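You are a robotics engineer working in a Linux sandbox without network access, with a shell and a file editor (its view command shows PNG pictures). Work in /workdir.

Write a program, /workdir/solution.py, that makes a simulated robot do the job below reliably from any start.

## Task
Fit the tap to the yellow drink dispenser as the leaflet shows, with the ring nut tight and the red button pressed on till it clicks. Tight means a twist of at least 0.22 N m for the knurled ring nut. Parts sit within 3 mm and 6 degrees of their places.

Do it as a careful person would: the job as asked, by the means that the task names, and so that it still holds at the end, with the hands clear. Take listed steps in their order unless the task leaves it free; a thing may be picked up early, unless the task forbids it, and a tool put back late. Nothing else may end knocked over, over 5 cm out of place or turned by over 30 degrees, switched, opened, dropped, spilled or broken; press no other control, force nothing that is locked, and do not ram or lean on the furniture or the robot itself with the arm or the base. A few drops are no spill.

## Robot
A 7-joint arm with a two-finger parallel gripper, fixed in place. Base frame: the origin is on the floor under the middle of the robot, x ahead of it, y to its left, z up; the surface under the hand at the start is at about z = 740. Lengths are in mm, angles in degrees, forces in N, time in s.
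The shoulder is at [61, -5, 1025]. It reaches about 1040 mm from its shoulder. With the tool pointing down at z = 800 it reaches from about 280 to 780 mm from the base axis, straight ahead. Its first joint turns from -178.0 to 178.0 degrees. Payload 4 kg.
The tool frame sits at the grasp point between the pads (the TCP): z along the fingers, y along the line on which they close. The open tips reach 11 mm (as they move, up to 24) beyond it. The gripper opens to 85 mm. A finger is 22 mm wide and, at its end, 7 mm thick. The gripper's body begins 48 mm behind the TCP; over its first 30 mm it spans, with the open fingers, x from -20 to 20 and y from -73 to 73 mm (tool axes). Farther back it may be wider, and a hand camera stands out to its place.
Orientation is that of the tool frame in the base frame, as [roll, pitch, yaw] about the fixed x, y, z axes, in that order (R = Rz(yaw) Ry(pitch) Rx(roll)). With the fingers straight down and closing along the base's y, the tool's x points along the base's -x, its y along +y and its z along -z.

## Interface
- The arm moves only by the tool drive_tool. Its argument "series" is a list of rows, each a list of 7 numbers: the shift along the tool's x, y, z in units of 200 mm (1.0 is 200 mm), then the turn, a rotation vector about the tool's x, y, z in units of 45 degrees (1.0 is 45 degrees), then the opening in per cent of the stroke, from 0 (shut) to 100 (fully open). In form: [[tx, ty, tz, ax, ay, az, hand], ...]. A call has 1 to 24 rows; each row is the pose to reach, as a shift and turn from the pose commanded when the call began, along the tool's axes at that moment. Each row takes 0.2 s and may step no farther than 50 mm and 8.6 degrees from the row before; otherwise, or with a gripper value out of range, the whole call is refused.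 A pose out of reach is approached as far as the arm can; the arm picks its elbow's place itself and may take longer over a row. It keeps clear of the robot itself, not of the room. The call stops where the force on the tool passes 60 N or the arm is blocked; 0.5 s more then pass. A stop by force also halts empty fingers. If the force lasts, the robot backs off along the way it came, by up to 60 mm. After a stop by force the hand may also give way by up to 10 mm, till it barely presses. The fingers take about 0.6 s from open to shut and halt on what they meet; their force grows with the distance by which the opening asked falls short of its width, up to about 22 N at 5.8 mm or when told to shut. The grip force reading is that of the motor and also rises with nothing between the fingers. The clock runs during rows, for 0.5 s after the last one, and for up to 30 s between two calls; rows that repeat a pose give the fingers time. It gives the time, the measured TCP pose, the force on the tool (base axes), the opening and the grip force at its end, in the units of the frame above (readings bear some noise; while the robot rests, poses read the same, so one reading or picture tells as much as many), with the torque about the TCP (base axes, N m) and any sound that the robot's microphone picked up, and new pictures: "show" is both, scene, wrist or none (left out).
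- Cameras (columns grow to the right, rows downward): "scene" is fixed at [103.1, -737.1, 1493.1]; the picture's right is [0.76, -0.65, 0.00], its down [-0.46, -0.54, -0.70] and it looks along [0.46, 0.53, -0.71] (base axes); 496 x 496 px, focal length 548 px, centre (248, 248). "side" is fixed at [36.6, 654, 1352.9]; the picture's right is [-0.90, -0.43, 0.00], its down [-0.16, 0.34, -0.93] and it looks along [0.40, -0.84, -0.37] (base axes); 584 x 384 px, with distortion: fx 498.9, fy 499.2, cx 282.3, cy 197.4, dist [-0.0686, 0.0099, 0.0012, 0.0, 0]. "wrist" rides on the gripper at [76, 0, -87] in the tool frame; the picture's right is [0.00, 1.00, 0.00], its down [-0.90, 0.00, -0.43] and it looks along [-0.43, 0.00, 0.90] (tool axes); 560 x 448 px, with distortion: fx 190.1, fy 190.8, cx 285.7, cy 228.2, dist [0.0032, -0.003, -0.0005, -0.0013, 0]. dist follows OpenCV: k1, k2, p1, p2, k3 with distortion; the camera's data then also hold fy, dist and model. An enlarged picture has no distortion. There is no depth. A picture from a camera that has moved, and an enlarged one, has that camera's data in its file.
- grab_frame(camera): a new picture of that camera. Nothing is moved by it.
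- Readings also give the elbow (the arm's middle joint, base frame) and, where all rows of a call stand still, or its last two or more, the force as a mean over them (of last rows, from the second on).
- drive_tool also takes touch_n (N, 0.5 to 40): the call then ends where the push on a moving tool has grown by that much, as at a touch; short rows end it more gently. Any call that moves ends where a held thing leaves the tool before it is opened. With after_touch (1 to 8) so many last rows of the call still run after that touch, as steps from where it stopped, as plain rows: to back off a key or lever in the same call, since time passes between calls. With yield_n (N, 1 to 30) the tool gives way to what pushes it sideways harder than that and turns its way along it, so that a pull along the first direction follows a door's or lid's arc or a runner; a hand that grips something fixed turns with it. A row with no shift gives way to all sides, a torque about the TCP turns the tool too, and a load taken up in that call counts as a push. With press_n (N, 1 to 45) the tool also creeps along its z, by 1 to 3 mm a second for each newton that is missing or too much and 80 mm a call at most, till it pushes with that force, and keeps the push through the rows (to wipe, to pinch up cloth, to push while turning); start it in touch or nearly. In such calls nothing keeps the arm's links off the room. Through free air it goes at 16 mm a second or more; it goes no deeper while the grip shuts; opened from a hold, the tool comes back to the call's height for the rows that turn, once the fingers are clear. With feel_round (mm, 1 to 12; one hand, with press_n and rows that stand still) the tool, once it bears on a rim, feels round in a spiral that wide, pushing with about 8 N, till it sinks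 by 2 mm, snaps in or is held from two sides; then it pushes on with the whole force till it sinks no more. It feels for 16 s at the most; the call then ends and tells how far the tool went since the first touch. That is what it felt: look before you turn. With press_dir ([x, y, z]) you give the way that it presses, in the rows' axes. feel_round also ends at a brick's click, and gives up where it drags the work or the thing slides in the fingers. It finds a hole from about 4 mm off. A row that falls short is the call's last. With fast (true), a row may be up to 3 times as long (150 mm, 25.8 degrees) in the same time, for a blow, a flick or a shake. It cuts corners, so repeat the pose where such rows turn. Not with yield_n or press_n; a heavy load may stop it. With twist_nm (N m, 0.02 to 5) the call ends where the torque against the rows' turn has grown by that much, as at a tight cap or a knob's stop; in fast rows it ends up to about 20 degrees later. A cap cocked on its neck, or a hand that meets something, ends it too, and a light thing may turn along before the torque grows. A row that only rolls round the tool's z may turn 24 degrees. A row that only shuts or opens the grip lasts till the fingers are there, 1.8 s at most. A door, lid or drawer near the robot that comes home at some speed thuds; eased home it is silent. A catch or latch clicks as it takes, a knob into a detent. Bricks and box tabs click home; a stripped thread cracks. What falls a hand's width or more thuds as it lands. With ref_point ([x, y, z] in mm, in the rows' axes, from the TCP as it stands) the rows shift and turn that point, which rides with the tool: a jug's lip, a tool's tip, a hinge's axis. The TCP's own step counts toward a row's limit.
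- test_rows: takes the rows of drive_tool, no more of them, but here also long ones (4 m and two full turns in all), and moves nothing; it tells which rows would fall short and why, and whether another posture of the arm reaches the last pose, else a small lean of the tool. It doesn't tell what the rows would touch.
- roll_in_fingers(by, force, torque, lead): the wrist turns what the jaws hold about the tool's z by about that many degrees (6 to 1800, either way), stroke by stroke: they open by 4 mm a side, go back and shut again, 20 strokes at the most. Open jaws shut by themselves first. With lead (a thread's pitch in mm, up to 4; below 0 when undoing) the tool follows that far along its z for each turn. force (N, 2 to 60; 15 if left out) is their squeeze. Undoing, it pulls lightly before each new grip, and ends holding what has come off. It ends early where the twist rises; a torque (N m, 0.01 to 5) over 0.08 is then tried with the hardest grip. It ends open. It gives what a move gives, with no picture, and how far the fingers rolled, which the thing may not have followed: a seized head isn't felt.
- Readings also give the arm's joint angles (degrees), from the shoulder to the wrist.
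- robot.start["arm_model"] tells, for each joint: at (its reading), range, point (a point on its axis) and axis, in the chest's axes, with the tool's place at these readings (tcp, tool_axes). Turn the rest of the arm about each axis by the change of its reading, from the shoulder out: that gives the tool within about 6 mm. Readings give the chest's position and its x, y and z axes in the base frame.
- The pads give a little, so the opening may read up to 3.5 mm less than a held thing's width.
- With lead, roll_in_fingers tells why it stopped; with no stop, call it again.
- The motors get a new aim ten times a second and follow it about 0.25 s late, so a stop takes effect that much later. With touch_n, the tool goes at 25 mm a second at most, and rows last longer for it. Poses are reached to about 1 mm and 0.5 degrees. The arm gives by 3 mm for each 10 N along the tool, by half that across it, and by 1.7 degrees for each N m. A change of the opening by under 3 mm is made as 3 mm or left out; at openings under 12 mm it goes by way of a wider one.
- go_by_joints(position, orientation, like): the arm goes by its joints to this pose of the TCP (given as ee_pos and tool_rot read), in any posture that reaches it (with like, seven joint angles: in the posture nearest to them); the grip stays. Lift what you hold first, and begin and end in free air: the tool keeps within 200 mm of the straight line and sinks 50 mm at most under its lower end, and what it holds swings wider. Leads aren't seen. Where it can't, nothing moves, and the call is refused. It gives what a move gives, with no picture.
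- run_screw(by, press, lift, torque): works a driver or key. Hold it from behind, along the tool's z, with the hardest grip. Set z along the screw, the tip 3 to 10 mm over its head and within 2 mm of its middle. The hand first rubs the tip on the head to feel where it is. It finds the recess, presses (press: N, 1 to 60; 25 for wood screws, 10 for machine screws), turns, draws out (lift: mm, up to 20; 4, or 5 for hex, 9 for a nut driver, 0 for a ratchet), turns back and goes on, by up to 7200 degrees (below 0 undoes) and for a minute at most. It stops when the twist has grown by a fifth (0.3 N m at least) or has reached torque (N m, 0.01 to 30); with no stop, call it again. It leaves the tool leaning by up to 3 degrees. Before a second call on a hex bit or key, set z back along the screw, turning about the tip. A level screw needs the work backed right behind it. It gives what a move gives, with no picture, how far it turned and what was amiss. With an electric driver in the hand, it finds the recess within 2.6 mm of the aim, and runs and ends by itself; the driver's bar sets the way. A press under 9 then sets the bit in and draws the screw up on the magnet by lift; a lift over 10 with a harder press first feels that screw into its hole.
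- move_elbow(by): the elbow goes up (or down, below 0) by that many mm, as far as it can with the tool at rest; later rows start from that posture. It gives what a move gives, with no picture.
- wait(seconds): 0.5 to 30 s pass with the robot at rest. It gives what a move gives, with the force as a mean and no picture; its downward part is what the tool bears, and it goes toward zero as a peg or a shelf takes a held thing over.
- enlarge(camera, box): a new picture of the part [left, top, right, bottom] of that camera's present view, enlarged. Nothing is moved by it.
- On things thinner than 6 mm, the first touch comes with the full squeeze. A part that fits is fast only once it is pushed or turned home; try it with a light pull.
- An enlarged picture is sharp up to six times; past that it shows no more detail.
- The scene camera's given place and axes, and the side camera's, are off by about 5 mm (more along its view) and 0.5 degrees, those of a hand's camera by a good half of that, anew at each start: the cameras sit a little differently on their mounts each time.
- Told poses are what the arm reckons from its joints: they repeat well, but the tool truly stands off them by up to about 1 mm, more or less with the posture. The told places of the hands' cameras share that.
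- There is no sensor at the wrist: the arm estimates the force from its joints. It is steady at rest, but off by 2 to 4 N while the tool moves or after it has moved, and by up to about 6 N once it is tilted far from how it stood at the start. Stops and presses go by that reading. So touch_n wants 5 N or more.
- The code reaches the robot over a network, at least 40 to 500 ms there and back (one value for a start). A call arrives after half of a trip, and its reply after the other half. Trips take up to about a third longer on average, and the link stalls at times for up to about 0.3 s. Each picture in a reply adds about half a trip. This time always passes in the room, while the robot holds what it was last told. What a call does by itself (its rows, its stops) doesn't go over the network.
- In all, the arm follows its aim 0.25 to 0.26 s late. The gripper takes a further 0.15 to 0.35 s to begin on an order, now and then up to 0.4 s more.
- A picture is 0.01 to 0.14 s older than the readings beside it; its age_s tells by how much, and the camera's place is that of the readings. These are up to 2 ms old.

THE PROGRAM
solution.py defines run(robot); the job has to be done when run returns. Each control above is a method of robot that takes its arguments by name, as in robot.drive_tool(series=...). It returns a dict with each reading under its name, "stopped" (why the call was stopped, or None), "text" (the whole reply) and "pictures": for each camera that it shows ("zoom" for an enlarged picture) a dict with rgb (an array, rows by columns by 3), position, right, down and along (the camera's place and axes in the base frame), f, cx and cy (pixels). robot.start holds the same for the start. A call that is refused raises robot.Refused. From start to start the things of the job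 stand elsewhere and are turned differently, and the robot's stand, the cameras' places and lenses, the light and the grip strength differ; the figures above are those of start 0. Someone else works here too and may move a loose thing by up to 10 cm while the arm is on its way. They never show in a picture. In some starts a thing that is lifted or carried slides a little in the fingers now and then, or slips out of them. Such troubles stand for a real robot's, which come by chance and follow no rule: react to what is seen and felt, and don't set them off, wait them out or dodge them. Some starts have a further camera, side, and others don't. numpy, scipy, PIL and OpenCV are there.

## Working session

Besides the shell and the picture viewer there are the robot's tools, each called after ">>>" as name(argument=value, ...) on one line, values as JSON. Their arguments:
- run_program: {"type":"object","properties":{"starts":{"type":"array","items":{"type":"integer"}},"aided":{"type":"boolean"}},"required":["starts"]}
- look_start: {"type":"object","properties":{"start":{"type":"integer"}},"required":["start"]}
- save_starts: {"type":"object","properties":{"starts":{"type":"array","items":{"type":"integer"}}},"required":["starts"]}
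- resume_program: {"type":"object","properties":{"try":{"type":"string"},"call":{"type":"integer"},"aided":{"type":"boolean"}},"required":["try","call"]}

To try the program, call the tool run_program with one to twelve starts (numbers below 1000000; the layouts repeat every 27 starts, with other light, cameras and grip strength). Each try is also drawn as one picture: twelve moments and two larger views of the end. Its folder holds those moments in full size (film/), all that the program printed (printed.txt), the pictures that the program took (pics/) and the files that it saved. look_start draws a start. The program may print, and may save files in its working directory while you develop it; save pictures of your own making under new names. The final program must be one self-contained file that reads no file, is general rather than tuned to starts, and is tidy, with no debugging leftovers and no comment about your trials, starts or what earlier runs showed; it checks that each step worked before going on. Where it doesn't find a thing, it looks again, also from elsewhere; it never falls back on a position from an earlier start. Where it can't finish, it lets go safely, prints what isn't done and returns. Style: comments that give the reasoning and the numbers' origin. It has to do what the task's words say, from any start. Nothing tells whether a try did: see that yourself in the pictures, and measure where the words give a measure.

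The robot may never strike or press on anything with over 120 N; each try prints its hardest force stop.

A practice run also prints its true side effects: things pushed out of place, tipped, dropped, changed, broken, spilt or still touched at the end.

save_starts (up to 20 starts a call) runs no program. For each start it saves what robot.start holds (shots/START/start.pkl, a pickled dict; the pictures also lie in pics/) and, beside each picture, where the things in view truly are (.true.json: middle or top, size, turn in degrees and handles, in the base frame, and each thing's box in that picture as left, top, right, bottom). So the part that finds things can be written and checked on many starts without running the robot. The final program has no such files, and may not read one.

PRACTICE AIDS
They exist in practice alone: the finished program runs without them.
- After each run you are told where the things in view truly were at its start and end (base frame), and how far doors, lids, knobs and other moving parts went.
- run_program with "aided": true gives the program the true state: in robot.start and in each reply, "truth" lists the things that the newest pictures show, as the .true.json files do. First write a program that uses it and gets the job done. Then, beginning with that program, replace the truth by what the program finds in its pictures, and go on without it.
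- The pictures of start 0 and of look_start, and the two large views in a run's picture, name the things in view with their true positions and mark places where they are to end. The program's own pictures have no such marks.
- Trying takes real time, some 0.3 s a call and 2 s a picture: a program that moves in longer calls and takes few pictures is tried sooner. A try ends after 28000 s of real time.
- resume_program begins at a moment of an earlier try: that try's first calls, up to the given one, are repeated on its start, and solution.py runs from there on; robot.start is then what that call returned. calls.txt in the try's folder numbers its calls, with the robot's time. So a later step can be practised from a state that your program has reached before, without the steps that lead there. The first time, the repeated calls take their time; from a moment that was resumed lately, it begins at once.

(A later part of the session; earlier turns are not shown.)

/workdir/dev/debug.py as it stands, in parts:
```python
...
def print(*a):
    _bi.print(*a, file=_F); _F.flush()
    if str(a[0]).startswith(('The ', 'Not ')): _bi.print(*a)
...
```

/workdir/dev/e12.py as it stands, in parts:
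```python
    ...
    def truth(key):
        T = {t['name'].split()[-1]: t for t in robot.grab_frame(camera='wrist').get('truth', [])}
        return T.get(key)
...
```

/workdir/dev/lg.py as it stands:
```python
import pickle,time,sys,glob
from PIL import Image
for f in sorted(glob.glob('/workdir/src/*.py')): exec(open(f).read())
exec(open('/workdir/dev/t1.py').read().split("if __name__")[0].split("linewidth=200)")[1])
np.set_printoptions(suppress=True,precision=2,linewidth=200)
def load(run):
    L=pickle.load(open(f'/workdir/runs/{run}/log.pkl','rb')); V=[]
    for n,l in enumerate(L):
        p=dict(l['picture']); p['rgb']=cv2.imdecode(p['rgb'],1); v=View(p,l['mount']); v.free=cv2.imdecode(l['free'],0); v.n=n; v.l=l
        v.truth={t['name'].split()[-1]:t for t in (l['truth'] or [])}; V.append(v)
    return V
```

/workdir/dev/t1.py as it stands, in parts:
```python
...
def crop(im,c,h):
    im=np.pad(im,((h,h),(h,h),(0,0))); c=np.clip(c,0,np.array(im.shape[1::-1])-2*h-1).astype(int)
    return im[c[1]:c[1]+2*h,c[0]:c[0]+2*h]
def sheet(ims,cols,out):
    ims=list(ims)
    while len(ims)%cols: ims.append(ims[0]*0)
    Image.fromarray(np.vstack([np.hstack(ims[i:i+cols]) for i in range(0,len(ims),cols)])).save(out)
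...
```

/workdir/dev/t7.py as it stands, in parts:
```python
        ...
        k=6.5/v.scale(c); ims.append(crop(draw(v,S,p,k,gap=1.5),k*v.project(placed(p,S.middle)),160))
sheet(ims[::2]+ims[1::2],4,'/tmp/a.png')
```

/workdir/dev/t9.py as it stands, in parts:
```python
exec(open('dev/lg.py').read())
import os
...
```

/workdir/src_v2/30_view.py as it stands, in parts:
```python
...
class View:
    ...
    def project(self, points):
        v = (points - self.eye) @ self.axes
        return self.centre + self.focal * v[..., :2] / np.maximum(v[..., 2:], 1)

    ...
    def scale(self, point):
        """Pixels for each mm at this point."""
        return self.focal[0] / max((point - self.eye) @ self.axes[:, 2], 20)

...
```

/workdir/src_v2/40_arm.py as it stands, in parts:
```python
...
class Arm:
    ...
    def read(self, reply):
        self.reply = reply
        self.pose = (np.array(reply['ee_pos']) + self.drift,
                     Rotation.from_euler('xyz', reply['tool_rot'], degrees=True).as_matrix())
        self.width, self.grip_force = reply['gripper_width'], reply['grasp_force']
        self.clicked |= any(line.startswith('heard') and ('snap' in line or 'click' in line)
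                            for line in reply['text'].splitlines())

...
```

```bash
cd /workdir && awk '/> drive_home/{f++} f==1{print} f==2{exit}' runs/025_start36/trace.txt > /tmp/t.txt; grep -v '^      #' /tmp/t.txt | cut -c1-150 | head -60; grep '^      #' /tmp/t.txt | awk '{print $1,$4,$7,$10,$15,$16,$18}' | tr -d '[],' | awk '{printf "%s/%s/%s  ", $3,$4,$6; if(NR%8==0)print ""}' | head -40
```

```text
  > drive_home ring nut #319
  > tighten ring nut #319
  > measure_stub  #324
    fit 132 stub 0.62 [ 517.17 -129.26  940.07] tilt 0.0 yaw -46.5
  < measure_stub True [ 517.17 -129.26  940.07] -46.5 
  > stroke ring nut #326
  < stroke False
  > measure_stub  #351
    fit 133 stub 0.60 [ 516.88 -129.1   940.07] tilt 0.0 yaw -46.5
  < measure_stub True [ 516.88 -129.1   940.07] -46.5 
  > stroke ring nut #353
  < stroke False
  > measure_stub  #378
    fit 134 stub 0.63 [ 517.11 -129.12  940.07] tilt 0.0 yaw -46.5
  < measure_stub True [ 517.11 -129.12  940.07] -46.5 
  > stroke ring nut #380
  < stroke False
  > measure_stub  #405
    fit 135 stub 0.60 [ 517.07 -129.2   940.07] tilt 0.0 yaw -46.5
  < measure_stub True [ 517.07 -129.2   940.07] -46.5 
  > stroke ring nut #407
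  < stroke False
  > measure_stub  #432
    fit 136 stub 0.61 [ 517.03 -129.16  940.07] tilt 0.0 yaw -46.5
  < measure_stub True [ 517.03 -129.16  940.07] -46.5 
  > stroke ring nut #434
  < stroke False
  > measure_stub  #459
    fit 137 stub 0.59 [ 517.05 -129.17  940.07] tilt 0.0 yaw -46.5
  < measure_stub True [ 517.05 -129.17  940.07] -46.5 
  > stroke ring nut #461
  < stroke False
  > measure_stub  #486
    fit 138 stub 0.62 [ 517.26 -129.18  940.07] tilt 0.0 yaw -46.5
  < measure_stub True [ 517.26 -129.18  940.07] -46.5 
  > stroke ring nut #489
  < stroke False
  > measure_stub  #514
    fit 139 stub 0.61 [ 517.2  -129.34  940.07] tilt 0.0 yaw -46.5
  < measure_stub True [ 517.2  -129.34  940.07] -46.5 
  > stroke ring nut #516
  < stroke False
  < tighten False
  < drive_home False
  > on_stub ring nut #538
  > measure_stub  #543
    fit 141 stub 0.84 [ 517.25 -129.27  940.07] tilt 0.0 yaw -46.5
  < measure_stub True [ 517.25 -129.27  940.07] -46.5 
    fit 140 nut 0.76 [ 517.12 -129.92  914.51] tilt 0.0 yaw -46.5
    fit 140 nut 0.75 [ 517.13 -129.92  914.51] tilt 0.0 yaw -46.5
    fit 140 nut 0.74 [ 517.13 -129.92  914.51] tilt 0.0 yaw -46.5
    fit 140 nut 0.74 [ 517.13 -129.92  914.51] tilt 0.0 yaw -46.5
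    fit 140 nut 0.73 [ 517.13 -129.92  914.53] tilt 0.0 yaw -46.5
    fit 140 nut 0.33 [ 517.17 -128.9   933.58] tilt 0.0 yaw -46.5
    fit 140 nut 0.33 [ 517.17 -128.91  933.58] tilt 0.0 yaw -46.5
  < on_stub [-0.13 -0.65 -0.55] 0.0
990.5/112.6/-0.24  974.5/129.1/-0.11  943.3/129.1/-0.12  943.3/129.1/-0.12  943.3/129.1/-0.24  943.3/129.1/-0.23  943.2/129.1/-0.23  943.1/125.3/0.04  
942.1/109.2/0.03  941.9/93.2/0.01  941.8/77.3/-0.04  941.6/61.2/-0.16  941.5/45.5/0.05  941.4/29.3/0.06  941.3/13.3/-0.02  941.1/-2.6/-0.13  
941.0/-18.9/-0.04  940.9/-34.6/-0.04  940.9/-50.5/-0.15  940.8/-66.6/-0.28  940.8/-82.7/-0.02  940.7/-98.7/0.02  940.7/-114.6/-0.13  940.7/-130.7/-0.03  
940.6/-146.8/-0.13  940.6/-162.6/0.02  942.4/-162.5/0.0  942.3/-162.5/0.0  942.9/-0.4/-0.16  943.0/129.0/-0.18  943.1/128.9/-0.18  943.2/129.4/-0.2  
943.1/129.3/-0.22  942.9/125.6/-0.11  942.7/109.3/-0.11  942.6/93.6/-0.19  942.5/77.6/0.04  942.5/61.3/-0.04  942.4/45.6/-0.09  942.3/29.3/-0.04  
942.2/13.5/-0.07  942.2/-2.5/-0.07  942.2/-18.5/-0.14  942.1/-34.4/0.03  942.1/-50.7/-0.06  942.3/-66.5/-0.02  942.3/-82.6/-0.04  942.3/-98.7/-0.08  
942.2/-114.6/-0.17  942.2/-130.4/-0.18  942.2/-146.5/-0.1  942.2/-162.5/0.05  942.2/-162.6/-0.06  942.2/-162.6/-0.04  943.2/-0.1/-0.22  943.5/129.4/0.03  
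943.7/129.3/0.01  942.8/129.3/0.03  942.6/129.3/-0.02  942.6/125.6/0.2  942.2/109.6/0.04  942.0/93.5/0.0  941.9/77.5/-0.12  941.5/61.4/-0.16  
941.4/45.4/-0.09  941.3/29.6/-0.05  941.2/13.6/-0.17  941.2/-2.5/-0.02  941.1/-18.7/-0.12  941.1/-34.7/-0.1  941.0/-50.6/-0.11  941.0/-66.7/-0.06  
941.0/-82.4/-0.1  940.9/-98.7/-0.2  940.9/-114.4/-0.12  940.8/-130.4/-0.08  940.8/-146.5/-0.07  940.7/-162.5/-0.05  941.6/-162.5/-0.07  941.7/-162.5/-0.1  
942.7/-0.3/-0.04  942.9/129.2/-0.03  943.0/129.2/-0.01  942.9/129.2/-0.02  942.8/129.2/0.01  942.7/125.7/-0.14  942.5/109.5/-0.13  942.3/93.4/-0.1  
942.1/77.3/0.07  942.0/61.7/-0.1  941.9/45.5/-0.06  941.8/29.5/-0.14  941.8/13.5/-0.04  941.6/-2.6/0.06  941.5/-18.4/0.01  941.5/-34.6/-0.09  
941.4/-50.5/-0.16  941.4/-66.4/-0.02  941.3/-82.5/0.04  941.3/-98.5/-0.01  941.2/-114.5/0.07  941.2/-130.8/-0.09  941.1/-146.7/-0.06  941.1/-162.3/-0.08  
942.2/-162.3/-0.19  943.3/-162.3/-0.13  943.3/0.1/-0.07  943.5/129.5/-0.23  943.7/129.4/-0.22  943.7/129.4/-0.22  943.7/129.3/-0.23  942.7/125.3/-0.08  
942.6/109.5/-0.19  942.5/93.6/0.03  942.5/77.6/-0.08  942.4/61.6/-0.13  942.3/45.5/-0.23  942.3/29.5/-0.08  942.6/13.4/0.02  942.5/-2.7/-0.06  
942.5/-18.5/-0.07  942.4/-34.6/-0.09  942.4/-50.3/-0.04  942.4/-66.4/-0.01  942.4/-82.7/-0.11  942.3/-98.5/-0.05  942.1/-114.6/-0.27  942.1/-130.3/-0.1  
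942.1/-146.5/-0.21  942.1/-162.3/-0.14  942.4/-162.4/-0.23  942.4/-162.4/-0.24  942.9/-0.1/-0.22  943.4/129.3/-0.16  943.5/129.2/-0.16  943.4/129.2/-0.16  
943.3/129.2/-0.12  943.4/125.2/-0.03  942.9/109.4/-0.02  942.8/93.6/-0.19  942.7/77.6/-0.16  942.5/61.4/-0.14  942.3/45.6/0.02  942.2/29.3/0.08  
942.1/13.4/-0.02  942.0/-2.5/-0.11  942.0/-18.5/-0.06  941.7/-34.5/-0.34  941.7/-50.7/-0.11  941.6/-66.5/-0.06  941.6/-82.5/-0.22  941.6/-98.7/-0.19  
941.5/-114.4/0.02  941.4/-130.3/-0.13  941.4/-146.3/-0.07  941.3/-162.5/-0.15  942.4/-162.5/0.06  942.5/-162.5/0.07  942.9/-0.3/-0.08  943.6/129.4/-0.29  
944.0/129.3/-0.11  942.9/129.3/-0.22  942.9/129.3/-0.15  942.8/129.3/-0.15  942.7/125.4/-0.06  942.4/109.6/-0.12  942.0/93.5/-0.1  941.7/77.3/-0.13  
941.7/61.4/-0.03  941.7/45.2/-0.01  941.5/29.4/-0.09  941.3/13.4/-0.11  941.1/-2.6/-0.12  941.0/-18.6/-0.07  940.9/-34.7/-0.16  940.7/-50.4/-0.09  
940.7/-66.5/-0.04  940.7/-82.8/-0.06  940.7/-98.7/-0.09  940.6/-114.8/-0.24  940.6/-130.6/-0.16  940.5/-146.5/-0.16  940.5/-162.7/-0.18  942.4/-162.6/-0.26  
942.5/-162.6/-0.25  943.8/-0.1/-0.11  943.6/129.5/-0.2  943.7/129.4/-0.21  942.9/129.4/-0.32  942.7/129.4/-0.3  942.6/125.2/-0.09  942.4/109.3/-0.16  
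942.4/93.4/-0.07  942.4/77.3/-0.16  942.4/61.2/-0.09  942.3/45.5/-0.06  942.3/29.6/0.04  942.2/13.2/0.04  942.2/-2.5/-0.01  942.0/-18.7/-0.24  
942.0/-34.6/-0.04  942.0/-50.5/-0.03  942.0/-66.5/-0.22  941.9/-82.6/-0.03  941.9/-98.8/-0.2  942.1/-114.6/-0.07  942.1/-130.6/0.06  942.1/-146.7/-0.15  
942.1/-162.5/-0.15  942.1/-162.6/-0.16  942.1/-162.6/-0.15  994.5/-155.8/-0.07  994.4/-155.8/-0.09  994.4/-155.7/-0.16  
```

```bash
cd /workdir && awk '/> fit_part ring nut/{f=1} f{print} /> tighten/{exit}' runs/025_start36/trace.txt | grep -v "    fit" | tail -42 | cut -c1-210; grep -c heard runs/025_start36/trace.txt; grep heard runs/025_start36/trace.txt | cut -c1-200 | head -5; for r in 024_start27 024_start34 024_start39 025_start37 025_start40; do awk '/> fit_part ring nut/{f=1} f&&/< on_stub/{print FILENAME, $0} /> fit_part valve/{exit}' runs/$r/trace.txt; done
```

```text
      #294 drive 2 1089.9 [472.0, -336.5, 786.4] [179.8, -0.2, 172.6] F [0.4, -1.1, -0.8] Tz -0.21 w 48.4 0.1 j7 -135.8
      #295 drive 2 1090.9 [472.7, -336.9, 786.0] [180.0, 0.2, 172.6] F [0.5, -1.9, -1.1] Tz -0.08 w 48.4 0.0 j7 -135.7
      #296 drive 2 1091.9 [472.0, -337.8, 786.5] [180.0, 0.3, 172.6] F [0.6, -1.1, -1.5] Tz 0.06 w 48.4 0.1 j7 -135.6
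      #297 drive 6 1093.7 [472.1, -337.5, 773.0] [-179.8, -0.4, 172.6] F [-0.5, 0.1, -0.7] Tz -0.17 w 48.4 0.0 j7 -135.8
      #298 drive 2 1095.7 [472.2, -337.5, 773.2] [-179.8, -0.4, 172.6] F [-0.6, 0.2, -1.0] Tz -0.17 w 35.6 23.4 j7 -135.8
      #299 drive 4 1097.1 [472.4, -337.0, 791.6] [-179.8, -0.4, 172.6] F [-0.2, -1.2, -1.0] Tz -0.14 w 35.6 22.6 j7 -137.1
      #300 drive 2 1098.1 [471.8, -337.3, 826.9] [-179.8, -0.4, 172.6] F [-0.7, -1.3, -1.2] Tz -0.13 w 35.6 22.9 j7 -137.5
  > inspect ring nut #300
  < inspect True [-0.04  0.06 25.75] axis [ 0.01 -0.   -1.  ] x [-0.99  0.13 -0.01] n 4
  < take True
  < pick True
  > place ring nut #301
      #302 drive 20 1103.3 [480.6, -109.9, 981.0] [-180.0, -0.4, -60.5] F [-1.0, -0.6, 0.4] Tz -0.16 w 35.6 23.2 j7 -51.1
      #303 drive 4 1104.7 [473.7, -85.0, 977.4] [-180.0, -0.3, -44.4] F [-0.5, -1.1, -0.8] Tz 0.0 w 35.6 22.4 j7 -39.3
  > inspect ring nut #303
  < inspect True [ 0.19  0.04 25.88] axis [ 0.01 -0.   -1.  ] x [-0.99  0.13 -0.  ] n 5
  > measure_stub  #305
  < measure_stub True [ 516.98 -128.94  940.07] -46.5 
      #306 drive 3 1107.0 [517.2, -128.5, 971.0] [180.0, -0.1, -43.9] F [1.3, 0.1, -0.5] Tz -0.04 w 35.6 23.1 j7 -34.9
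      #307 drive 2 1108.0 [516.7, -127.9, 971.8] [180.0, -0.1, -43.9] F [1.6, 0.9, -0.2] Tz -0.08 w 35.6 22.6 j7 -34.8
      #308 drive 2 1109.0 [516.8, -127.9, 971.7] [180.0, -0.1, -43.9] F [1.8, 1.1, -0.1] Tz -0.09 w 35.6 22.8 j7 -34.8
      #309 drive 2 1110.0 [516.2, -128.8, 972.8] [180.0, -0.1, -43.9] F [1.6, 0.7, 0.4] Tz -0.17 w 35.6 22.9 j7 -34.7
  > inspect ring nut #309
  < inspect True [ 0.09 -0.   25.84] axis [ 0. -0. -1.] x [-0.99  0.13 -0.  ] n 6
      #311 drive 2 1111.6 [516.5, -128.1, 968.8] [-179.5, -0.6, -43.9] F [0.8, -0.7, 0.6] Tz -0.05 w 35.6 22.8 j7 -34.7
  > lower ring nut #311
      #312 drive 11 1114.5 [516.3, -127.9, 940.1] [-179.5, -0.6, -43.9] F [0.6, -1.5, 1.6] Tz 0.1 w 35.6 22.5 j7 -35.1
  < lower True
  < place True
  > let_go ring nut #312
      #313 drive 2 1115.9 [516.3, -128.1, 939.2] [-179.8, -0.3, -43.9] F [0.3, -0.5, 0.1] Tz -0.19 w 45.0 0.0 j7 -35.2
      #314 drive 5 1117.5 [516.2, -127.7, 979.2] [-179.8, -0.3, -43.9] F [0.7, -0.1, -0.4] Tz -0.1 w 45.0 0.1 j7 -35.1
  < let_go None
  > on_stub ring nut #314
      #315 drive 4 1118.9 [516.4, -128.3, 994.7] [-179.8, -0.3, -43.9] F [0.9, -0.7, -0.5] Tz -0.01 w 45.0 0.1 j7 -34.7
      #316 drive 2 1120.3 [516.4, -128.2, 994.6] [-179.8, -0.2, -43.9] F [0.9, -0.6, -0.5] Tz -0.02 w 70.7 0.1 j7 -34.7
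      #318 drive 3 1121.8 [466.4, -79.4, 994.5] [-179.8, -0.1, -44.0] F [1.5, -1.5, 0.6] Tz -0.14 w 70.7 0.0 j7 -38.7
  > measure_stub  #319
  < measure_stub True [ 517.16 -129.12  940.07] -46.5 
  < on_stub [ 0.42  0.25 -0.17] 0.0
  > drive_home ring nut #319
  > tighten ring nut #319
2
      #53 drive 18 99.1 [408.6, -263.3, 979.1] [179.7, 0.0, 29.0] F [0.0, -0.8, -0.1] Tz -0.11 w 31.5 0.1 j7 60.2 heard: thud
      #240 drive 17 804.9 [474.1, -287.5, 982.8] [180.0, -0.3, -2.1] F [-0.6, -1.6, -0.3] Tz -0.12 w 0 0.1 j7 29.1 heard: thud
runs/024_start27/trace.txt   < on_stub [0.02 0.11 3.92] 0.0
runs/024_start27/trace.txt   < on_stub [ 0.11 -0.06 -1.47] 0.0
runs/024_start34/trace.txt   < on_stub [-0.15  0.02  3.97] 0.0
runs/024_start34/trace.txt   < on_stub [-0.12  0.14 -0.21] 0.0
runs/024_start39/trace.txt   < on_stub [ 0.02 -0.01  3.28] 0.0
runs/024_start39/trace.txt   < on_stub [-0.07  0.02 -0.53] 0.0
runs/025_start37/trace.txt   < on_stub None
runs/025_start37/trace.txt   < on_stub [0.01 0.02 5.22] 0.0
runs/025_start37/trace.txt   < on_stub [-0.03 -0.06  0.65] 0.0
runs/025_start40/trace.txt   < on_stub [ 0.05 -0.07  4.28] 0.0
runs/025_start40/trace.txt   < on_stub [-0.   -0.   -0.49] 0.0
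```

```bash
cd /workdir && cat > dev/t10.py <<'E'
exec(open('dev/lg.py').read())
ims=[]
for run,key in (('025_start36','nut'),('025_start37','spout'),('025_start40','nut')):
    got={}
    for v in load(run):
        T=v.truth.get(key)
        if not T: continue
        c=np.array(T['centre'],float)
        if np.linalg.norm(v.l['point'][:2]-c[:2])<20 and v.scale(c)>3.3 and abs(c[2]-v.l['point'][2])<15:
            kind=(round(T['tilt']/90), 'held' if abs(v.l['width']-35)<2.5 else 'near' if v.scale(c)>4.5 else 'far')
            if kind in got: continue
            k=6/v.scale(c); im=crop(cv2.resize(v.rgb.astype(np.uint8),None,fx=k,fy=k,interpolation=cv2.INTER_CUBIC),k*v.project(c),160 if key!='spout' else 160)
            cv2.putText(im,f'{run[9:]} {v.n} {key} {kind[1]} tilt {T["tilt"]:.0f}',(2,14),0,.5,(255,255,0)); got[kind]=im
    ims+=[got[k] for k in sorted(got,key=lambda k:(k[1],k[0])) if (k[1]!='far' and (run!='025_start40' or k[0]==1))][:4]
sheet(ims,4,'/tmp/a.png')
E
python dev/t10.py
```

```text
(no output)
```

View /tmp/a.png

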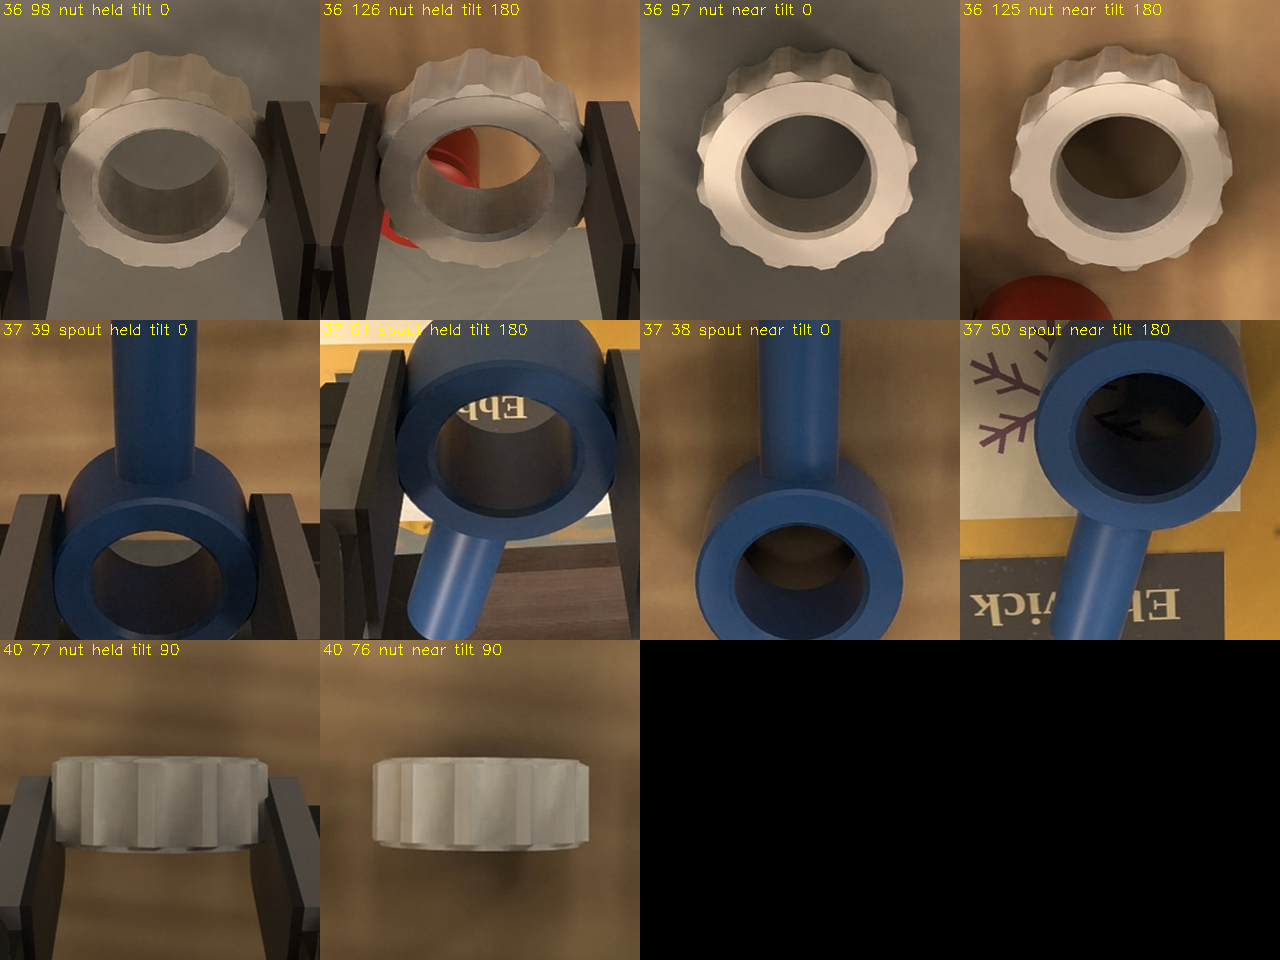

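```bash
cd /workdir && awk '/DROP.*904/{f=1} f{print} /< retake/&&f{exit}' runs/025_start37/trace.txt | grep -v "^      #" | cut -c1-170; echo; awk '/DROP/{f=1} f{print} /< pick/&&f{n++} n==2{exit}' runs/025_start38/trace.txt | grep -v "    fit" | cut -c1-230 | head -70; for r in 024_start27 024_start34 024_start39 025_start37 025_start40; do awk '/> fit_part ring nut/{f=1} f&&/< inspect/{h=$0} f&&/> lower/{getline; print substr(h,1,50), substr($0,1,260)} /> fit_part valve/{exit}' runs/$r/trace.txt | tail -1 | cut -c1-170; done
```

```text
  DROP DROP(z1007 [300, -530, 904] t0)
  > inspect valve stem #382
  < inspect False
  < place False
  > holds valve stem #382
  < holds False
  > on_stub valve stem #383
  > measure_stub  #388
    fit 91 stub 0.81 [ 321.81 -554.25  940.7 ] tilt 0.0 yaw -49.7
  < measure_stub True [ 321.81 -554.25  940.7 ] -49.7 
    fit 90 stem 0.44 [ 319.81 -553.08  909.66] tilt 0.0 yaw -49.7
    fit 90 stem 0.51 [ 323.   -554.75  916.14] tilt 0.0 yaw -49.7
    fit 90 stem 0.47 [ 320.92 -555.03  926.67] tilt 0.0 yaw -49.7
    fit 90 stem 0.50 [ 321.98 -553.54  925.26] tilt 0.0 yaw -49.7
    fit 90 stem 0.58 [ 322.6  -555.22  928.3 ] tilt 0.0 yaw -49.7
    fit 90 stem 0.65 [ 322.51 -555.08  933.34] tilt 0.0 yaw -49.7
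    fit 90 stem 0.65 [ 322.55 -555.08  933.56] tilt 0.0 yaw -49.7
    fit 90 stem 0.65 [ 322.53 -555.09  933.55] tilt 0.0 yaw -49.7
    fit 90 stem 0.61 [ 323.71 -556.06  936.04] tilt 0.0 yaw -49.7
  < on_stub [ 0.74 -0.82 22.85] 0.0
  > retake valve stem #388
  > choose_grasp valve stem #388
  < choose_grasp [ 322.55 -555.08  989.96] polar [89.91  0.   -0.  ] pitch 0
  > hover valve stem #388
  < hover True
  > take valve stem #390
  < take False
  < retake False

  DROP DROP(z974 [439, -149, 890] t6)
      #53 drive 3 106.9 [439.3, -149.0, 974.3] [-179.6, 0.2, -75.4] F [-0.7, 0.4, 0.7] Tz 0.06 w 31.5 0.1 j7 -57.8
  > inspect seal #53
  < inspect False
  < place False
  > holds seal #53
      #54 drive 2 112.2 [439.4, -149.0, 974.4] [180.0, 0.5, -75.4] F [0.0, 0.7, 1.1] Tz 0.05 w 31.2 0.1 j7 -57.9
  < holds False
  > on_stub seal #54
      #55 drive 4 113.9 [447.2, -179.3, 995.4] [179.9, 0.2, -78.5] F [-0.4, -0.4, 2.2] Tz 0.07 w 31.2 0.0 j7 -57.3
      #56 drive 2 115.6 [447.2, -179.2, 995.5] [179.9, 0.1, -78.4] F [-0.3, -0.2, 2.2] Tz 0.07 w 70.4 0.1 j7 -57.3
      #58 drive 3 117.6 [433.2, -110.6, 995.8] [179.9, 0.0, -78.4] F [-0.1, 0.1, 0.8] Tz -0.13 w 70.4 0.0 j7 -65.5
  > measure_stub  #59
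  < measure_stub True [ 445.98 -180.03  940.5 ] -80.3 
      #60 drive 16 124.9 [446.4, -179.0, 995.1] [180.0, 0.2, 21.4] F [-1.5, 0.9, 0.0] Tz 0.17 w 70.4 0.0 j7 35.2
      #61 drive 2 126.2 [446.4, -179.0, 995.3] [180.0, 0.2, 21.3] F [-1.4, 0.8, 0.1] Tz 0.17 w 70.4 0.0 j7 35.1
      #63 drive 3 128.2 [380.8, -204.8, 996.2] [180.0, 0.2, 21.3] F [1.2, 0.0, 2.5] Tz -0.06 w 70.4 0.0 j7 45.3
  > measure_stub  #64
  < measure_stub True [ 445.98 -180.22  940.5 ] -80.3 
  < on_stub None
  > pick seal #64
  > search seal  #64
      #65 drive 16 135.3 [449.4, -199.6, 1040.5] [179.7, 0.0, -80.1] F [-1.0, 0.5, 1.8] Tz -0.07 w 85.1 0.0 j7 -57.3
    spot [25] seal 0.44@90[305  -7 902] 0.22@40[301 -39 899]
  > confirm seal  #66
      #67 drive 20 155.3 [354.3, 60.1, 1040.6] [-179.9, 0.2, 63.3] F [0.1, -0.4, 1.4] Tz -0.05 w 85.1 0.2 j7 50.8
      #68 drive 1 156.4 [354.5, 60.1, 1040.5] [-179.8, 0.2, 63.2] F [-0.1, -0.4, 1.6] Tz -0.05 w 85.1 0.1 j7 50.7
      #70 drive 14 160.7 [357.4, 39.6, 1040.5] [-179.9, -0.1, 153.6] F [-0.1, 0.1, 1.3] Tz 0.01 w 85.1 0.1 j7 145.3
    spot [28] seal 0.50@90[ 263 -125  902]
      #73 drive 20 189.3 [333.5, -125.3, 1040.4] [179.9, 0.4, 0.1] F [0.0, 0.1, 1.3] Tz 0.02 w 85.1 0.1 j7 24.3
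      #74 drive 14 193.0 [273.8, -212.2, 1040.9] [179.8, 0.1, -96.5] F [0.1, 0.6, 0.4] Tz 0.07 w 85.1 0.1 j7 -51.5
      #76 drive 9 196.3 [259.2, -225.4, 1041.1] [179.9, -0.2, -141.4] F [0.4, 1.0, 1.0] Tz -0.05 w 85.1 0.0 j7 -92.9
      #78 drive 9 199.6 [287.0, -196.9, 1041.1] [-179.8, -0.3, 173.4] F [-1.3, 0.9, 1.8] Tz 0.03 w 85.1 0.1 j7 -145.9
    spot [32] seal 0.63@90[ 227 -149  902] 0.31@40[ 173 -170  899]
  < confirm False
    spot [25] seal 0.22@40[301 -39 899]
      #81 drive 16 243.7 [449.7, -218.2, 1040.3] [179.5, 0.2, -82.1] F [-0.3, -0.1, 1.3] Tz -0.03 w 85.1 0.1 j7 -59.4
      #83 drive 5 255.4 [494.4, -253.7, 1039.5] [179.6, 0.2, -68.8] F [-0.7, -0.9, 1.0] Tz -0.1 w 85.1 0.0 j7 -46.4
      #85 drive 18 270.2 [556.0, 47.7, 1038.6] [-179.8, 0.2, 49.1] F [0.3, -0.4, 2.0] Tz 0.12 w 85.1 0.1 j7 23.3
      #87 drive 20 285.3 [333.0, -407.8, 1040.7] [-179.9, 0.0, -107.7] F [0.2, -1.2, 2.6] Tz -0.05 w 85.1 0.1 j7 -54.8
      #88 drive 2 286.6 [333.5, -407.5, 1040.6] [-180.0, -0.1, -107.5] F [0.2, -1.1, 2.7] Tz -0.03 w 85.1 0.0 j7 -54.7
    spot [36] seal 0.74@90[ 218 -280  766] 0.33@40[ 231 -341  763]
  > confirm seal  #89
      #90 drive 13 300.4 [153.1, -285.6, 1041.5] [-179.7, -0.1, 175.8] F [0.1, -0.3, 0.8] Tz -0.07 w 85.1 0.1 j7 -112.3
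      #92 drive 14 304.6 [214.1, -349.8, 1041.3] [179.8, 0.1, -94.1] F [-0.2, -1.1, 1.6] Tz 0.08 w 85.1 0.0 j7 -28.8
    spot [37, 38] seal 0.41@89[ 219 -287  774] 0.38@90[ 219 -285  766]
  < confirm True [ 214.55 -286.95  774.21] axis [1.   0.01 0.02]
  < search None [ 214.55 -286.95  774.21] axis [1.   0.01 0.02]
  > choose_grasp seal #93
  < choose_grasp [ 237.58 -286.78  785.47] polar [ 58.67 -29.    17.65] pitch 55
  > hover seal #93
      #94 drive 16 315.9 [238.4, -287.3, 1028.6] [179.9, 34.1, 0.5] F [0.2, -1.9, 4.3] Tz 0.0 w 48.3 0.0 j7 28.0
      #95 drive 20 323.1 [238.0, -287.5, 872.0] [180.0, 34.1, 0.4] F [-0.1, -0.5, 1.0] Tz 0.18 w 48.3 0.1 j7 16.3
      #96 drive 5 325.4 [237.0, -287.0, 840.7] [180.0, 34.1, 0.4] F [-0.2, -1.5, 3.8] Tz 0.12 w 48.3 0.0 j7 13.4
  < hover True
    spot [39] ring nut 0.55@0[-105 -236  748]
  < pick False
  > holds seal #98
  < holds False
  > pick seal #98
  > search seal  #98
  > confirm seal  #98
      #99 drive 20 332.9 [180.1, -289.3, 1036.8] [168.6, -4.4, -118.9] F [-0.1, -1.4, 1.3] Tz 0.17 w 85.1 0.0 j7 -63.2
      #100 drive 10 335.7 [150.8, -286.3, 1041.4] [-179.9, -0.4, 177.1] F [0.5, -0.3, -0.3] Tz -0.01 w 85.1 0.1 j7 -110.9
      #102 drive 14 340.0 [216.1, -356.9, 1041.4] [179.8, -0.1, -93.1] F [-0.8, 0.6, 0.8] Tz 0.01 w 85.1 0.0 j7 -27.0
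    spot [41, 42] seal 0.41@89[ 221 -291  769] 0.39@90[ 221 -290  766] 0.11@20[ 206 -299  758]
  < confirm True [ 216.54 -291.51  769.22] axis [1.   0.01 0.01]
  < search None [ 216.54 -291.51  769.22] axis [1.   0.01 0.01]
  > choose_grasp seal #103
  < choose_grasp [ 239.63 -291.37  780.36] polar [ 58.71 -29.26  17.79] pitch 55
  < inspect True [-0.    0.11 27.11] axis [ 0. -0.       #153 drive 11 273.0 [643.0, -209.7, 945.7] [-179.9, -0.1, -49.8] F [0.4, 0.0, 3.3] Tz -0.01 w 36.0 22.9 j7 -20.0 
  < inspect True [ 0.43 -0.3  26.74] axis [-0.  0.       #123 drive 11 226.3 [237.0, -485.8, 946.2] [179.9, 0.1, -101.9] F [1.0, 0.6, 2.0] Tz -0.2 w 36.0 33.7 j7 -34.4 st
  < inspect True [ 0.71  0.01 27.2 ] axis [-0.09 -       #153 drive 11 369.5 [327.1, -386.2, 946.1] [179.9, 5.2, 94.3] F [1.0, -0.9, -0.2] Tz 0.16 w 36.0 29.7 j7 131.6 st
  < inspect True [-0.46  0.01 25.68] axis [-0.01 -       #230 drive 11 453.8 [321.9, -552.1, 945.6] [-180.0, 0.3, -44.9] F [1.3, -0.6, 0.4] Tz -0.04 w 36.0 21.9 j7 22.4 s
  < inspect True [-0.23 -0.07 26.21] axis [-0. -0.       #304 drive 11 665.1 [250.0, -367.9, 946.4] [-179.8, 0.0, -158.6] F [0.3, 0.3, -0.6] Tz -0.21 w 35.2 38.2 j7 -90.8
```

```bash
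cd /workdir && grep -v "^      #\|    fit\|  > \|measure_stub\|< holds\|< let_go\|< hover\|< search\|< lower" runs/025_start40/trace.txt | awk '/DROP/{f=1} f' | cut -c1-170 | grep -v "spot \[[0-9]*\] " | sed -n '1,14p;36,125p'
```

```text
  DROP DROP(z942 [94, -444, 752] t0)
  < inspect False
  < place False
    spot [22, 23] seal 0.97@0[  94 -444  753] 0.92@1[  94 -444  753] 0.92@1[  94 -444  753]
  < confirm True [  94.45 -443.92  748.77] axis [0. 0. 1.]
  < choose_grasp [  94.45 -443.92  772.67] polar [-86.95   0.    -0.  ] pitch 0
  < pick False
    spot [29, 30, 31] seal 0.97@0[  60 -500  753] 0.92@1[  60 -500  753] 0.82@20[  61 -499  750]
  < confirm True [  60.25 -499.75  748.77] axis [0. 0. 1.]
  < choose_grasp [  60.25 -499.75  772.67] polar [89.96  0.   -0.  ] pitch 0
  < choose_grasp [  60.06 -499.67  772.67] polar [89.98  0.   -0.  ] pitch 0
  < inspect True [-0.53 -0.17 23.5 ] axis [-0.  0. -1.] x [ 1.  0. -0.] n 4
  < take True
  < pick True
  < inspect True [-0.13 -0.29 27.69] axis [ 0.  0. -1.] x [ 1. -0.  0.] n 4
  < take True
  < pick True
  < inspect True [-0.27 -0.17 27.73] axis [ 0.  0. -1.] x [ 1. -0.  0.] n 5
  < inspect True [-0.48  0.02 27.71] axis [ 0.  0. -1.] x [ 1. -0.  0.] n 6
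  < place True
  < on_stub [-0.53 -0.36  0.31] 0.0
  < fit_part None
    spot [62, 63] ring nut 0.87@0[  19 -625  748]
  < confirm True [  18.97 -625.09  740.77] axis [0. 0. 1.]
  < choose_grasp [  18.97 -625.09  766.97] polar [93.74  0.   -0.  ] pitch 0
  < choose_grasp [  18.72 -625.22  766.97] polar [93.77  0.   -0.  ] pitch 0
  < inspect True [-0.42 -0.3  25.66] axis [ 0.  0. -1.] x [1. 0. 0.] n 4
  < take True
  < pick True
  DROP DROP(z983 [78, -505, 766] t90)
  < inspect False
  < place False
    spot [68, 69] ring nut 0.64@90[  79 -505  766] 0.63@90[  79 -504  765] 0.30@40[  76 -505  765]
  < confirm True [  74.33 -510.33  766.07] axis [0.63 0.77 0.  ]
  < choose_grasp [  73.05 -511.9   774.87] polar [-40.69  22.82  26.54] pitch 125
  < find_dispenser None [ 250.65 -367.7   940.77] -156.2 
  < pick False
    spot [73, 74] ring nut 0.67@90[  79 -505  766] 0.64@90[  79 -505  766] 0.27@40[  77 -505  765]
  < confirm True [  74.36 -510.24  766.07] axis [0.62 0.78 0.  ]
  < choose_grasp [  88.13 -492.99  776.85] polar [-41.88 -20.03 -22.34] pitch 60
  < choose_grasp [  87.36 -492.93  776.85] polar [-42.   -20.08 -22.29] pitch 60
  < inspect True [13.94 -0.29 21.18] axis [-0.87 -0.01 -0.5 ] x [-0.5  -0.01  0.87] n 4
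  < take True
  < pick True
  < place False
  < set_down None
    spot [78, 79] ring nut 0.75@90[  95 -443  766] 0.72@90[  95 -444  767] 0.27@0[  98 -448  748]
  < confirm True [  88.43 -444.03  766.07] axis [1.   0.08 0.  ]
  < choose_grasp [  86.41 -444.2   774.87] polar [-88.67  34.99   0.81] pitch 125
  < choose_grasp [  87.27 -444.72  774.87] polar [-88.88  34.99   0.69] pitch 125
  < inspect True [ 3.69 -0.06  8.45] axis [-0.82  0.    0.57] x [0.57 0.   0.82] n 4
  < take True
  < pick True
  < place False
  < set_down None
    spot [83, 84] ring nut 0.88@0[  95 -444  756] 0.83@1[  95 -444  756] 0.67@20[  96 -441  753]
  < confirm True [  95.27 -444.09  748.77] axis [0. 0. 1.]
  < choose_grasp [  95.27 -444.09  774.97] polar [-87.05   0.    -0.  ] pitch 0
  < choose_grasp [  95.16 -444.46  774.97] polar [-87.03   0.    -0.  ] pitch 0
  < inspect True [-0.22 -0.11 26.34] axis [ 0. -0. -1.] x [-0.99 -0.13 -0.  ] n 4
  < take True
  < pick True
  < inspect True [-0.29 -0.17 26.19] axis [-0. -0. -1.] x [-0.99 -0.13  0.  ] n 5
  < inspect True [-0.23 -0.07 26.21] axis [-0. -0. -1.] x [-0.99 -0.13  0.  ] n 6
  < place True
  < on_stub [ 0.05 -0.07  4.28] 0.0
  < stroke False
  < stroke False
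  < stroke False
  < stroke True
  < tighten True
  < on_stub [-0.   -0.   -0.49] 0.0
  < drive_home True
  < fit_part None
    spot [99, 100] valve stem 0.67@0[  62 -665  761]
  < confirm True [  62.27 -665.23  740.77] axis [0. 0. 1.]
  < choose_grasp [  62.27 -665.23  797.17] polar [89.8  0.  -0. ] pitch 0
  < choose_grasp [  62.09 -665.23  797.17] polar [89.81  0.   -0.  ] pitch 0
  < inspect True [-14.37  -0.2   48.92] axis [ 0.53  0.   -0.85] x [0.85 0.   0.53] n 1
  < take True
  < pick True
  < place False
  DROP DROP(z1021 [72, -452, 755] t85)
  < set_down None
    spot [105, 106] valve stem 0.19@85[ 366 -320  891] 0.16@85[ 366 -320  892]
    spot [108, 109, 110] valve stem 0.23@0[ 434 -245  905] 0.21@179[ 430 -231  901] 0.20@180[ 430 -231  905]
  < confirm False
    spot [112, 113] valve stem 0.19@85[ 367 -312  891] 0.18@88[ 366 -312  891]
    spot [115, 116, 117] valve stem 0.20@175[ 473 -287  903] 0.17@180[ 472 -285  905] 0.15@0[ 468 -296  905]
  < confirm False
    spot [120, 121] valve stem 0.61@84[  73 -452  753] 0.57@85[  72 -453  755] 0.32@171[  62 -462  767]
  < confirm True [  88.02 -439.66  751.4 ] axis [-0.77 -0.63  0.1 ]
  < choose_grasp [  52.47 -468.64  772.92] polar [130.1   33.8   28.46] pitch 40
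  < choose_grasp [  52.09 -468.4   772.92] polar [130.2   33.75  28.52] pitch 40
  < inspect True [18.31  0.54 48.75] axis [-0.65  0.   -0.76] x [-0.76 -0.    0.65] n 4
  < take True
  < pick True
  < place False
  < set_down None
    spot [125, 126] valve stem 0.78@0[  94 -444  769] 0.23@180[  97 -443  769] 0.21@176[  97 -443  771]
  < confirm True [  93.75 -444.29  748.77] axis [0. 0. 1.]
  < choose_grasp [  93.75 -444.29  805.17] polar [-86.85   0.    -0.  ] pitch 0
  < choose_grasp [  93.12 -444.69  805.17] polar [-86.77   0.    -0.  ] pitch 0
  < inspect True [-0.34  0.04 56.73] axis [-0.01  0.01 -1.  ] x [-0.99 -0.13  0.01] n 4
```

```bash
cd /workdir && awk '/> take valve/{f=1} f{print} /< take/&&f{exit}' runs/025_start40/trace.txt | cut -c1-170; awk '/> hover ring nut/{n++} n==2{print} /< hover/&&n==2{exit}' runs/025_start40/trace.txt | cut -c1-250; cat > dev/t11.py <<'E'
exec(open('dev/lg.py').read())
V=load('025_start40'); ims=[]
for n in (103,):
    v=V[n]; print(v.truth['stem']); ims.append(v.rgb.astype(np.uint8))
V=load('025_start37'); ims.append(V[90].rgb.astype(np.uint8))
sheet(ims,2,'/tmp/a.png')
E
python dev/t11.py
```

```text
  > take valve stem #440
      #441 drive 3 859.1 [61.5, -664.8, 805.6] [180.0, 0.1, 0.0] F [0.5, -0.7, -2.1] Tz -0.2 w 27.2 0.0 j7 92.2
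      #442 drive 2 860.1 [61.1, -666.2, 806.1] [180.0, 0.1, 0.0] F [-0.2, -1.0, -1.3] Tz -0.12 w 27.2 0.0 j7 92.2
      #443 drive 2 861.2 [61.2, -665.0, 806.6] [-179.8, -0.3, 0.0] F [-0.6, -1.7, -0.7] Tz -0.11 w 27.2 0.1 j7 92.5
      #444 drive 2 862.2 [61.4, -665.2, 806.3] [180.0, 0.1, 0.0] F [-0.4, -2.8, -0.7] Tz -0.08 w 27.2 0.1 j7 92.2
      #445 drive 5 863.8 [61.3, -664.9, 796.2] [180.0, 0.1, 0.0] F [0.1, -1.6, -0.6] Tz -0.2 w 27.2 0.1 j7 92.2
      #446 drive 2 865.1 [61.6, -664.9, 797.2] [180.0, 0.1, 0.0] F [0.3, -1.7, -0.7] Tz -0.19 w 14.8 37.2 j7 92.2
      #447 drive 4 866.5 [61.8, -665.2, 815.0] [180.0, 0.1, 0.0] F [-0.9, -0.7, -2.4] Tz -0.18 w 14.8 37.7 j7 92.1
      #448 drive 2 867.4 [60.7, -665.8, 850.7] [180.0, 0.1, 0.0] F [0.0, -1.7, 0.2] Tz -0.16 w 14.8 37.9 j7 92.0
  > inspect valve stem #448
    fit 103 stem 0.56 [  62.14 -665.42  793.12] tilt 1.7 yaw 0.0
    fit 103 stem 0.49 [  61.12 -665.79  787.29] tilt 5.8 yaw 0.0
    fit 103 stem 0.55 [  58.64 -665.95  796.42] tilt 7.4 yaw -0.0
    fit 103 stem 0.56 [  61.91 -665.42  793.05] tilt 1.4 yaw 0.0
    fit 103 stem 0.42 [  60.75 -666.    790.28] tilt 16.1 yaw 0.0
    fit 103 stem 0.45 [  56.87 -665.34  794.6 ] tilt 15.1 yaw -0.0
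    fit 103 stem 0.30 [  64.84 -665.71  787.69] tilt 32.4 yaw 0.0
    fit 103 stem 0.58 [  47.19 -665.4   801.64] tilt 32.0 yaw -0.0
  < inspect True [-14.37  -0.2   48.92] axis [ 0.53  0.   -0.85] x [0.85 0.   0.53] n 1
  < take True
  > hover ring nut #206
      #207 drive 9 454.7 [71.6, -520.5, 1030.4] [-177.8, 30.3, -124.8] F [0.3, -2.1, -1.8] Tz -0.08 w 48.4 0.1 j7 -36.5 out of reach, approached as far as the arm can: row 7 (row 7: joint 6 at its end (1 is at the shoulder); short
  < hover False
{'name': 'valve stem', 'centre': [61.0, -666.0, 813.0], 'size': [15.0, 15.0, 40.0], 'yaw': -135.0, 'tilt': 1, 'foot_top_z': [793.0, 834.0]}
```

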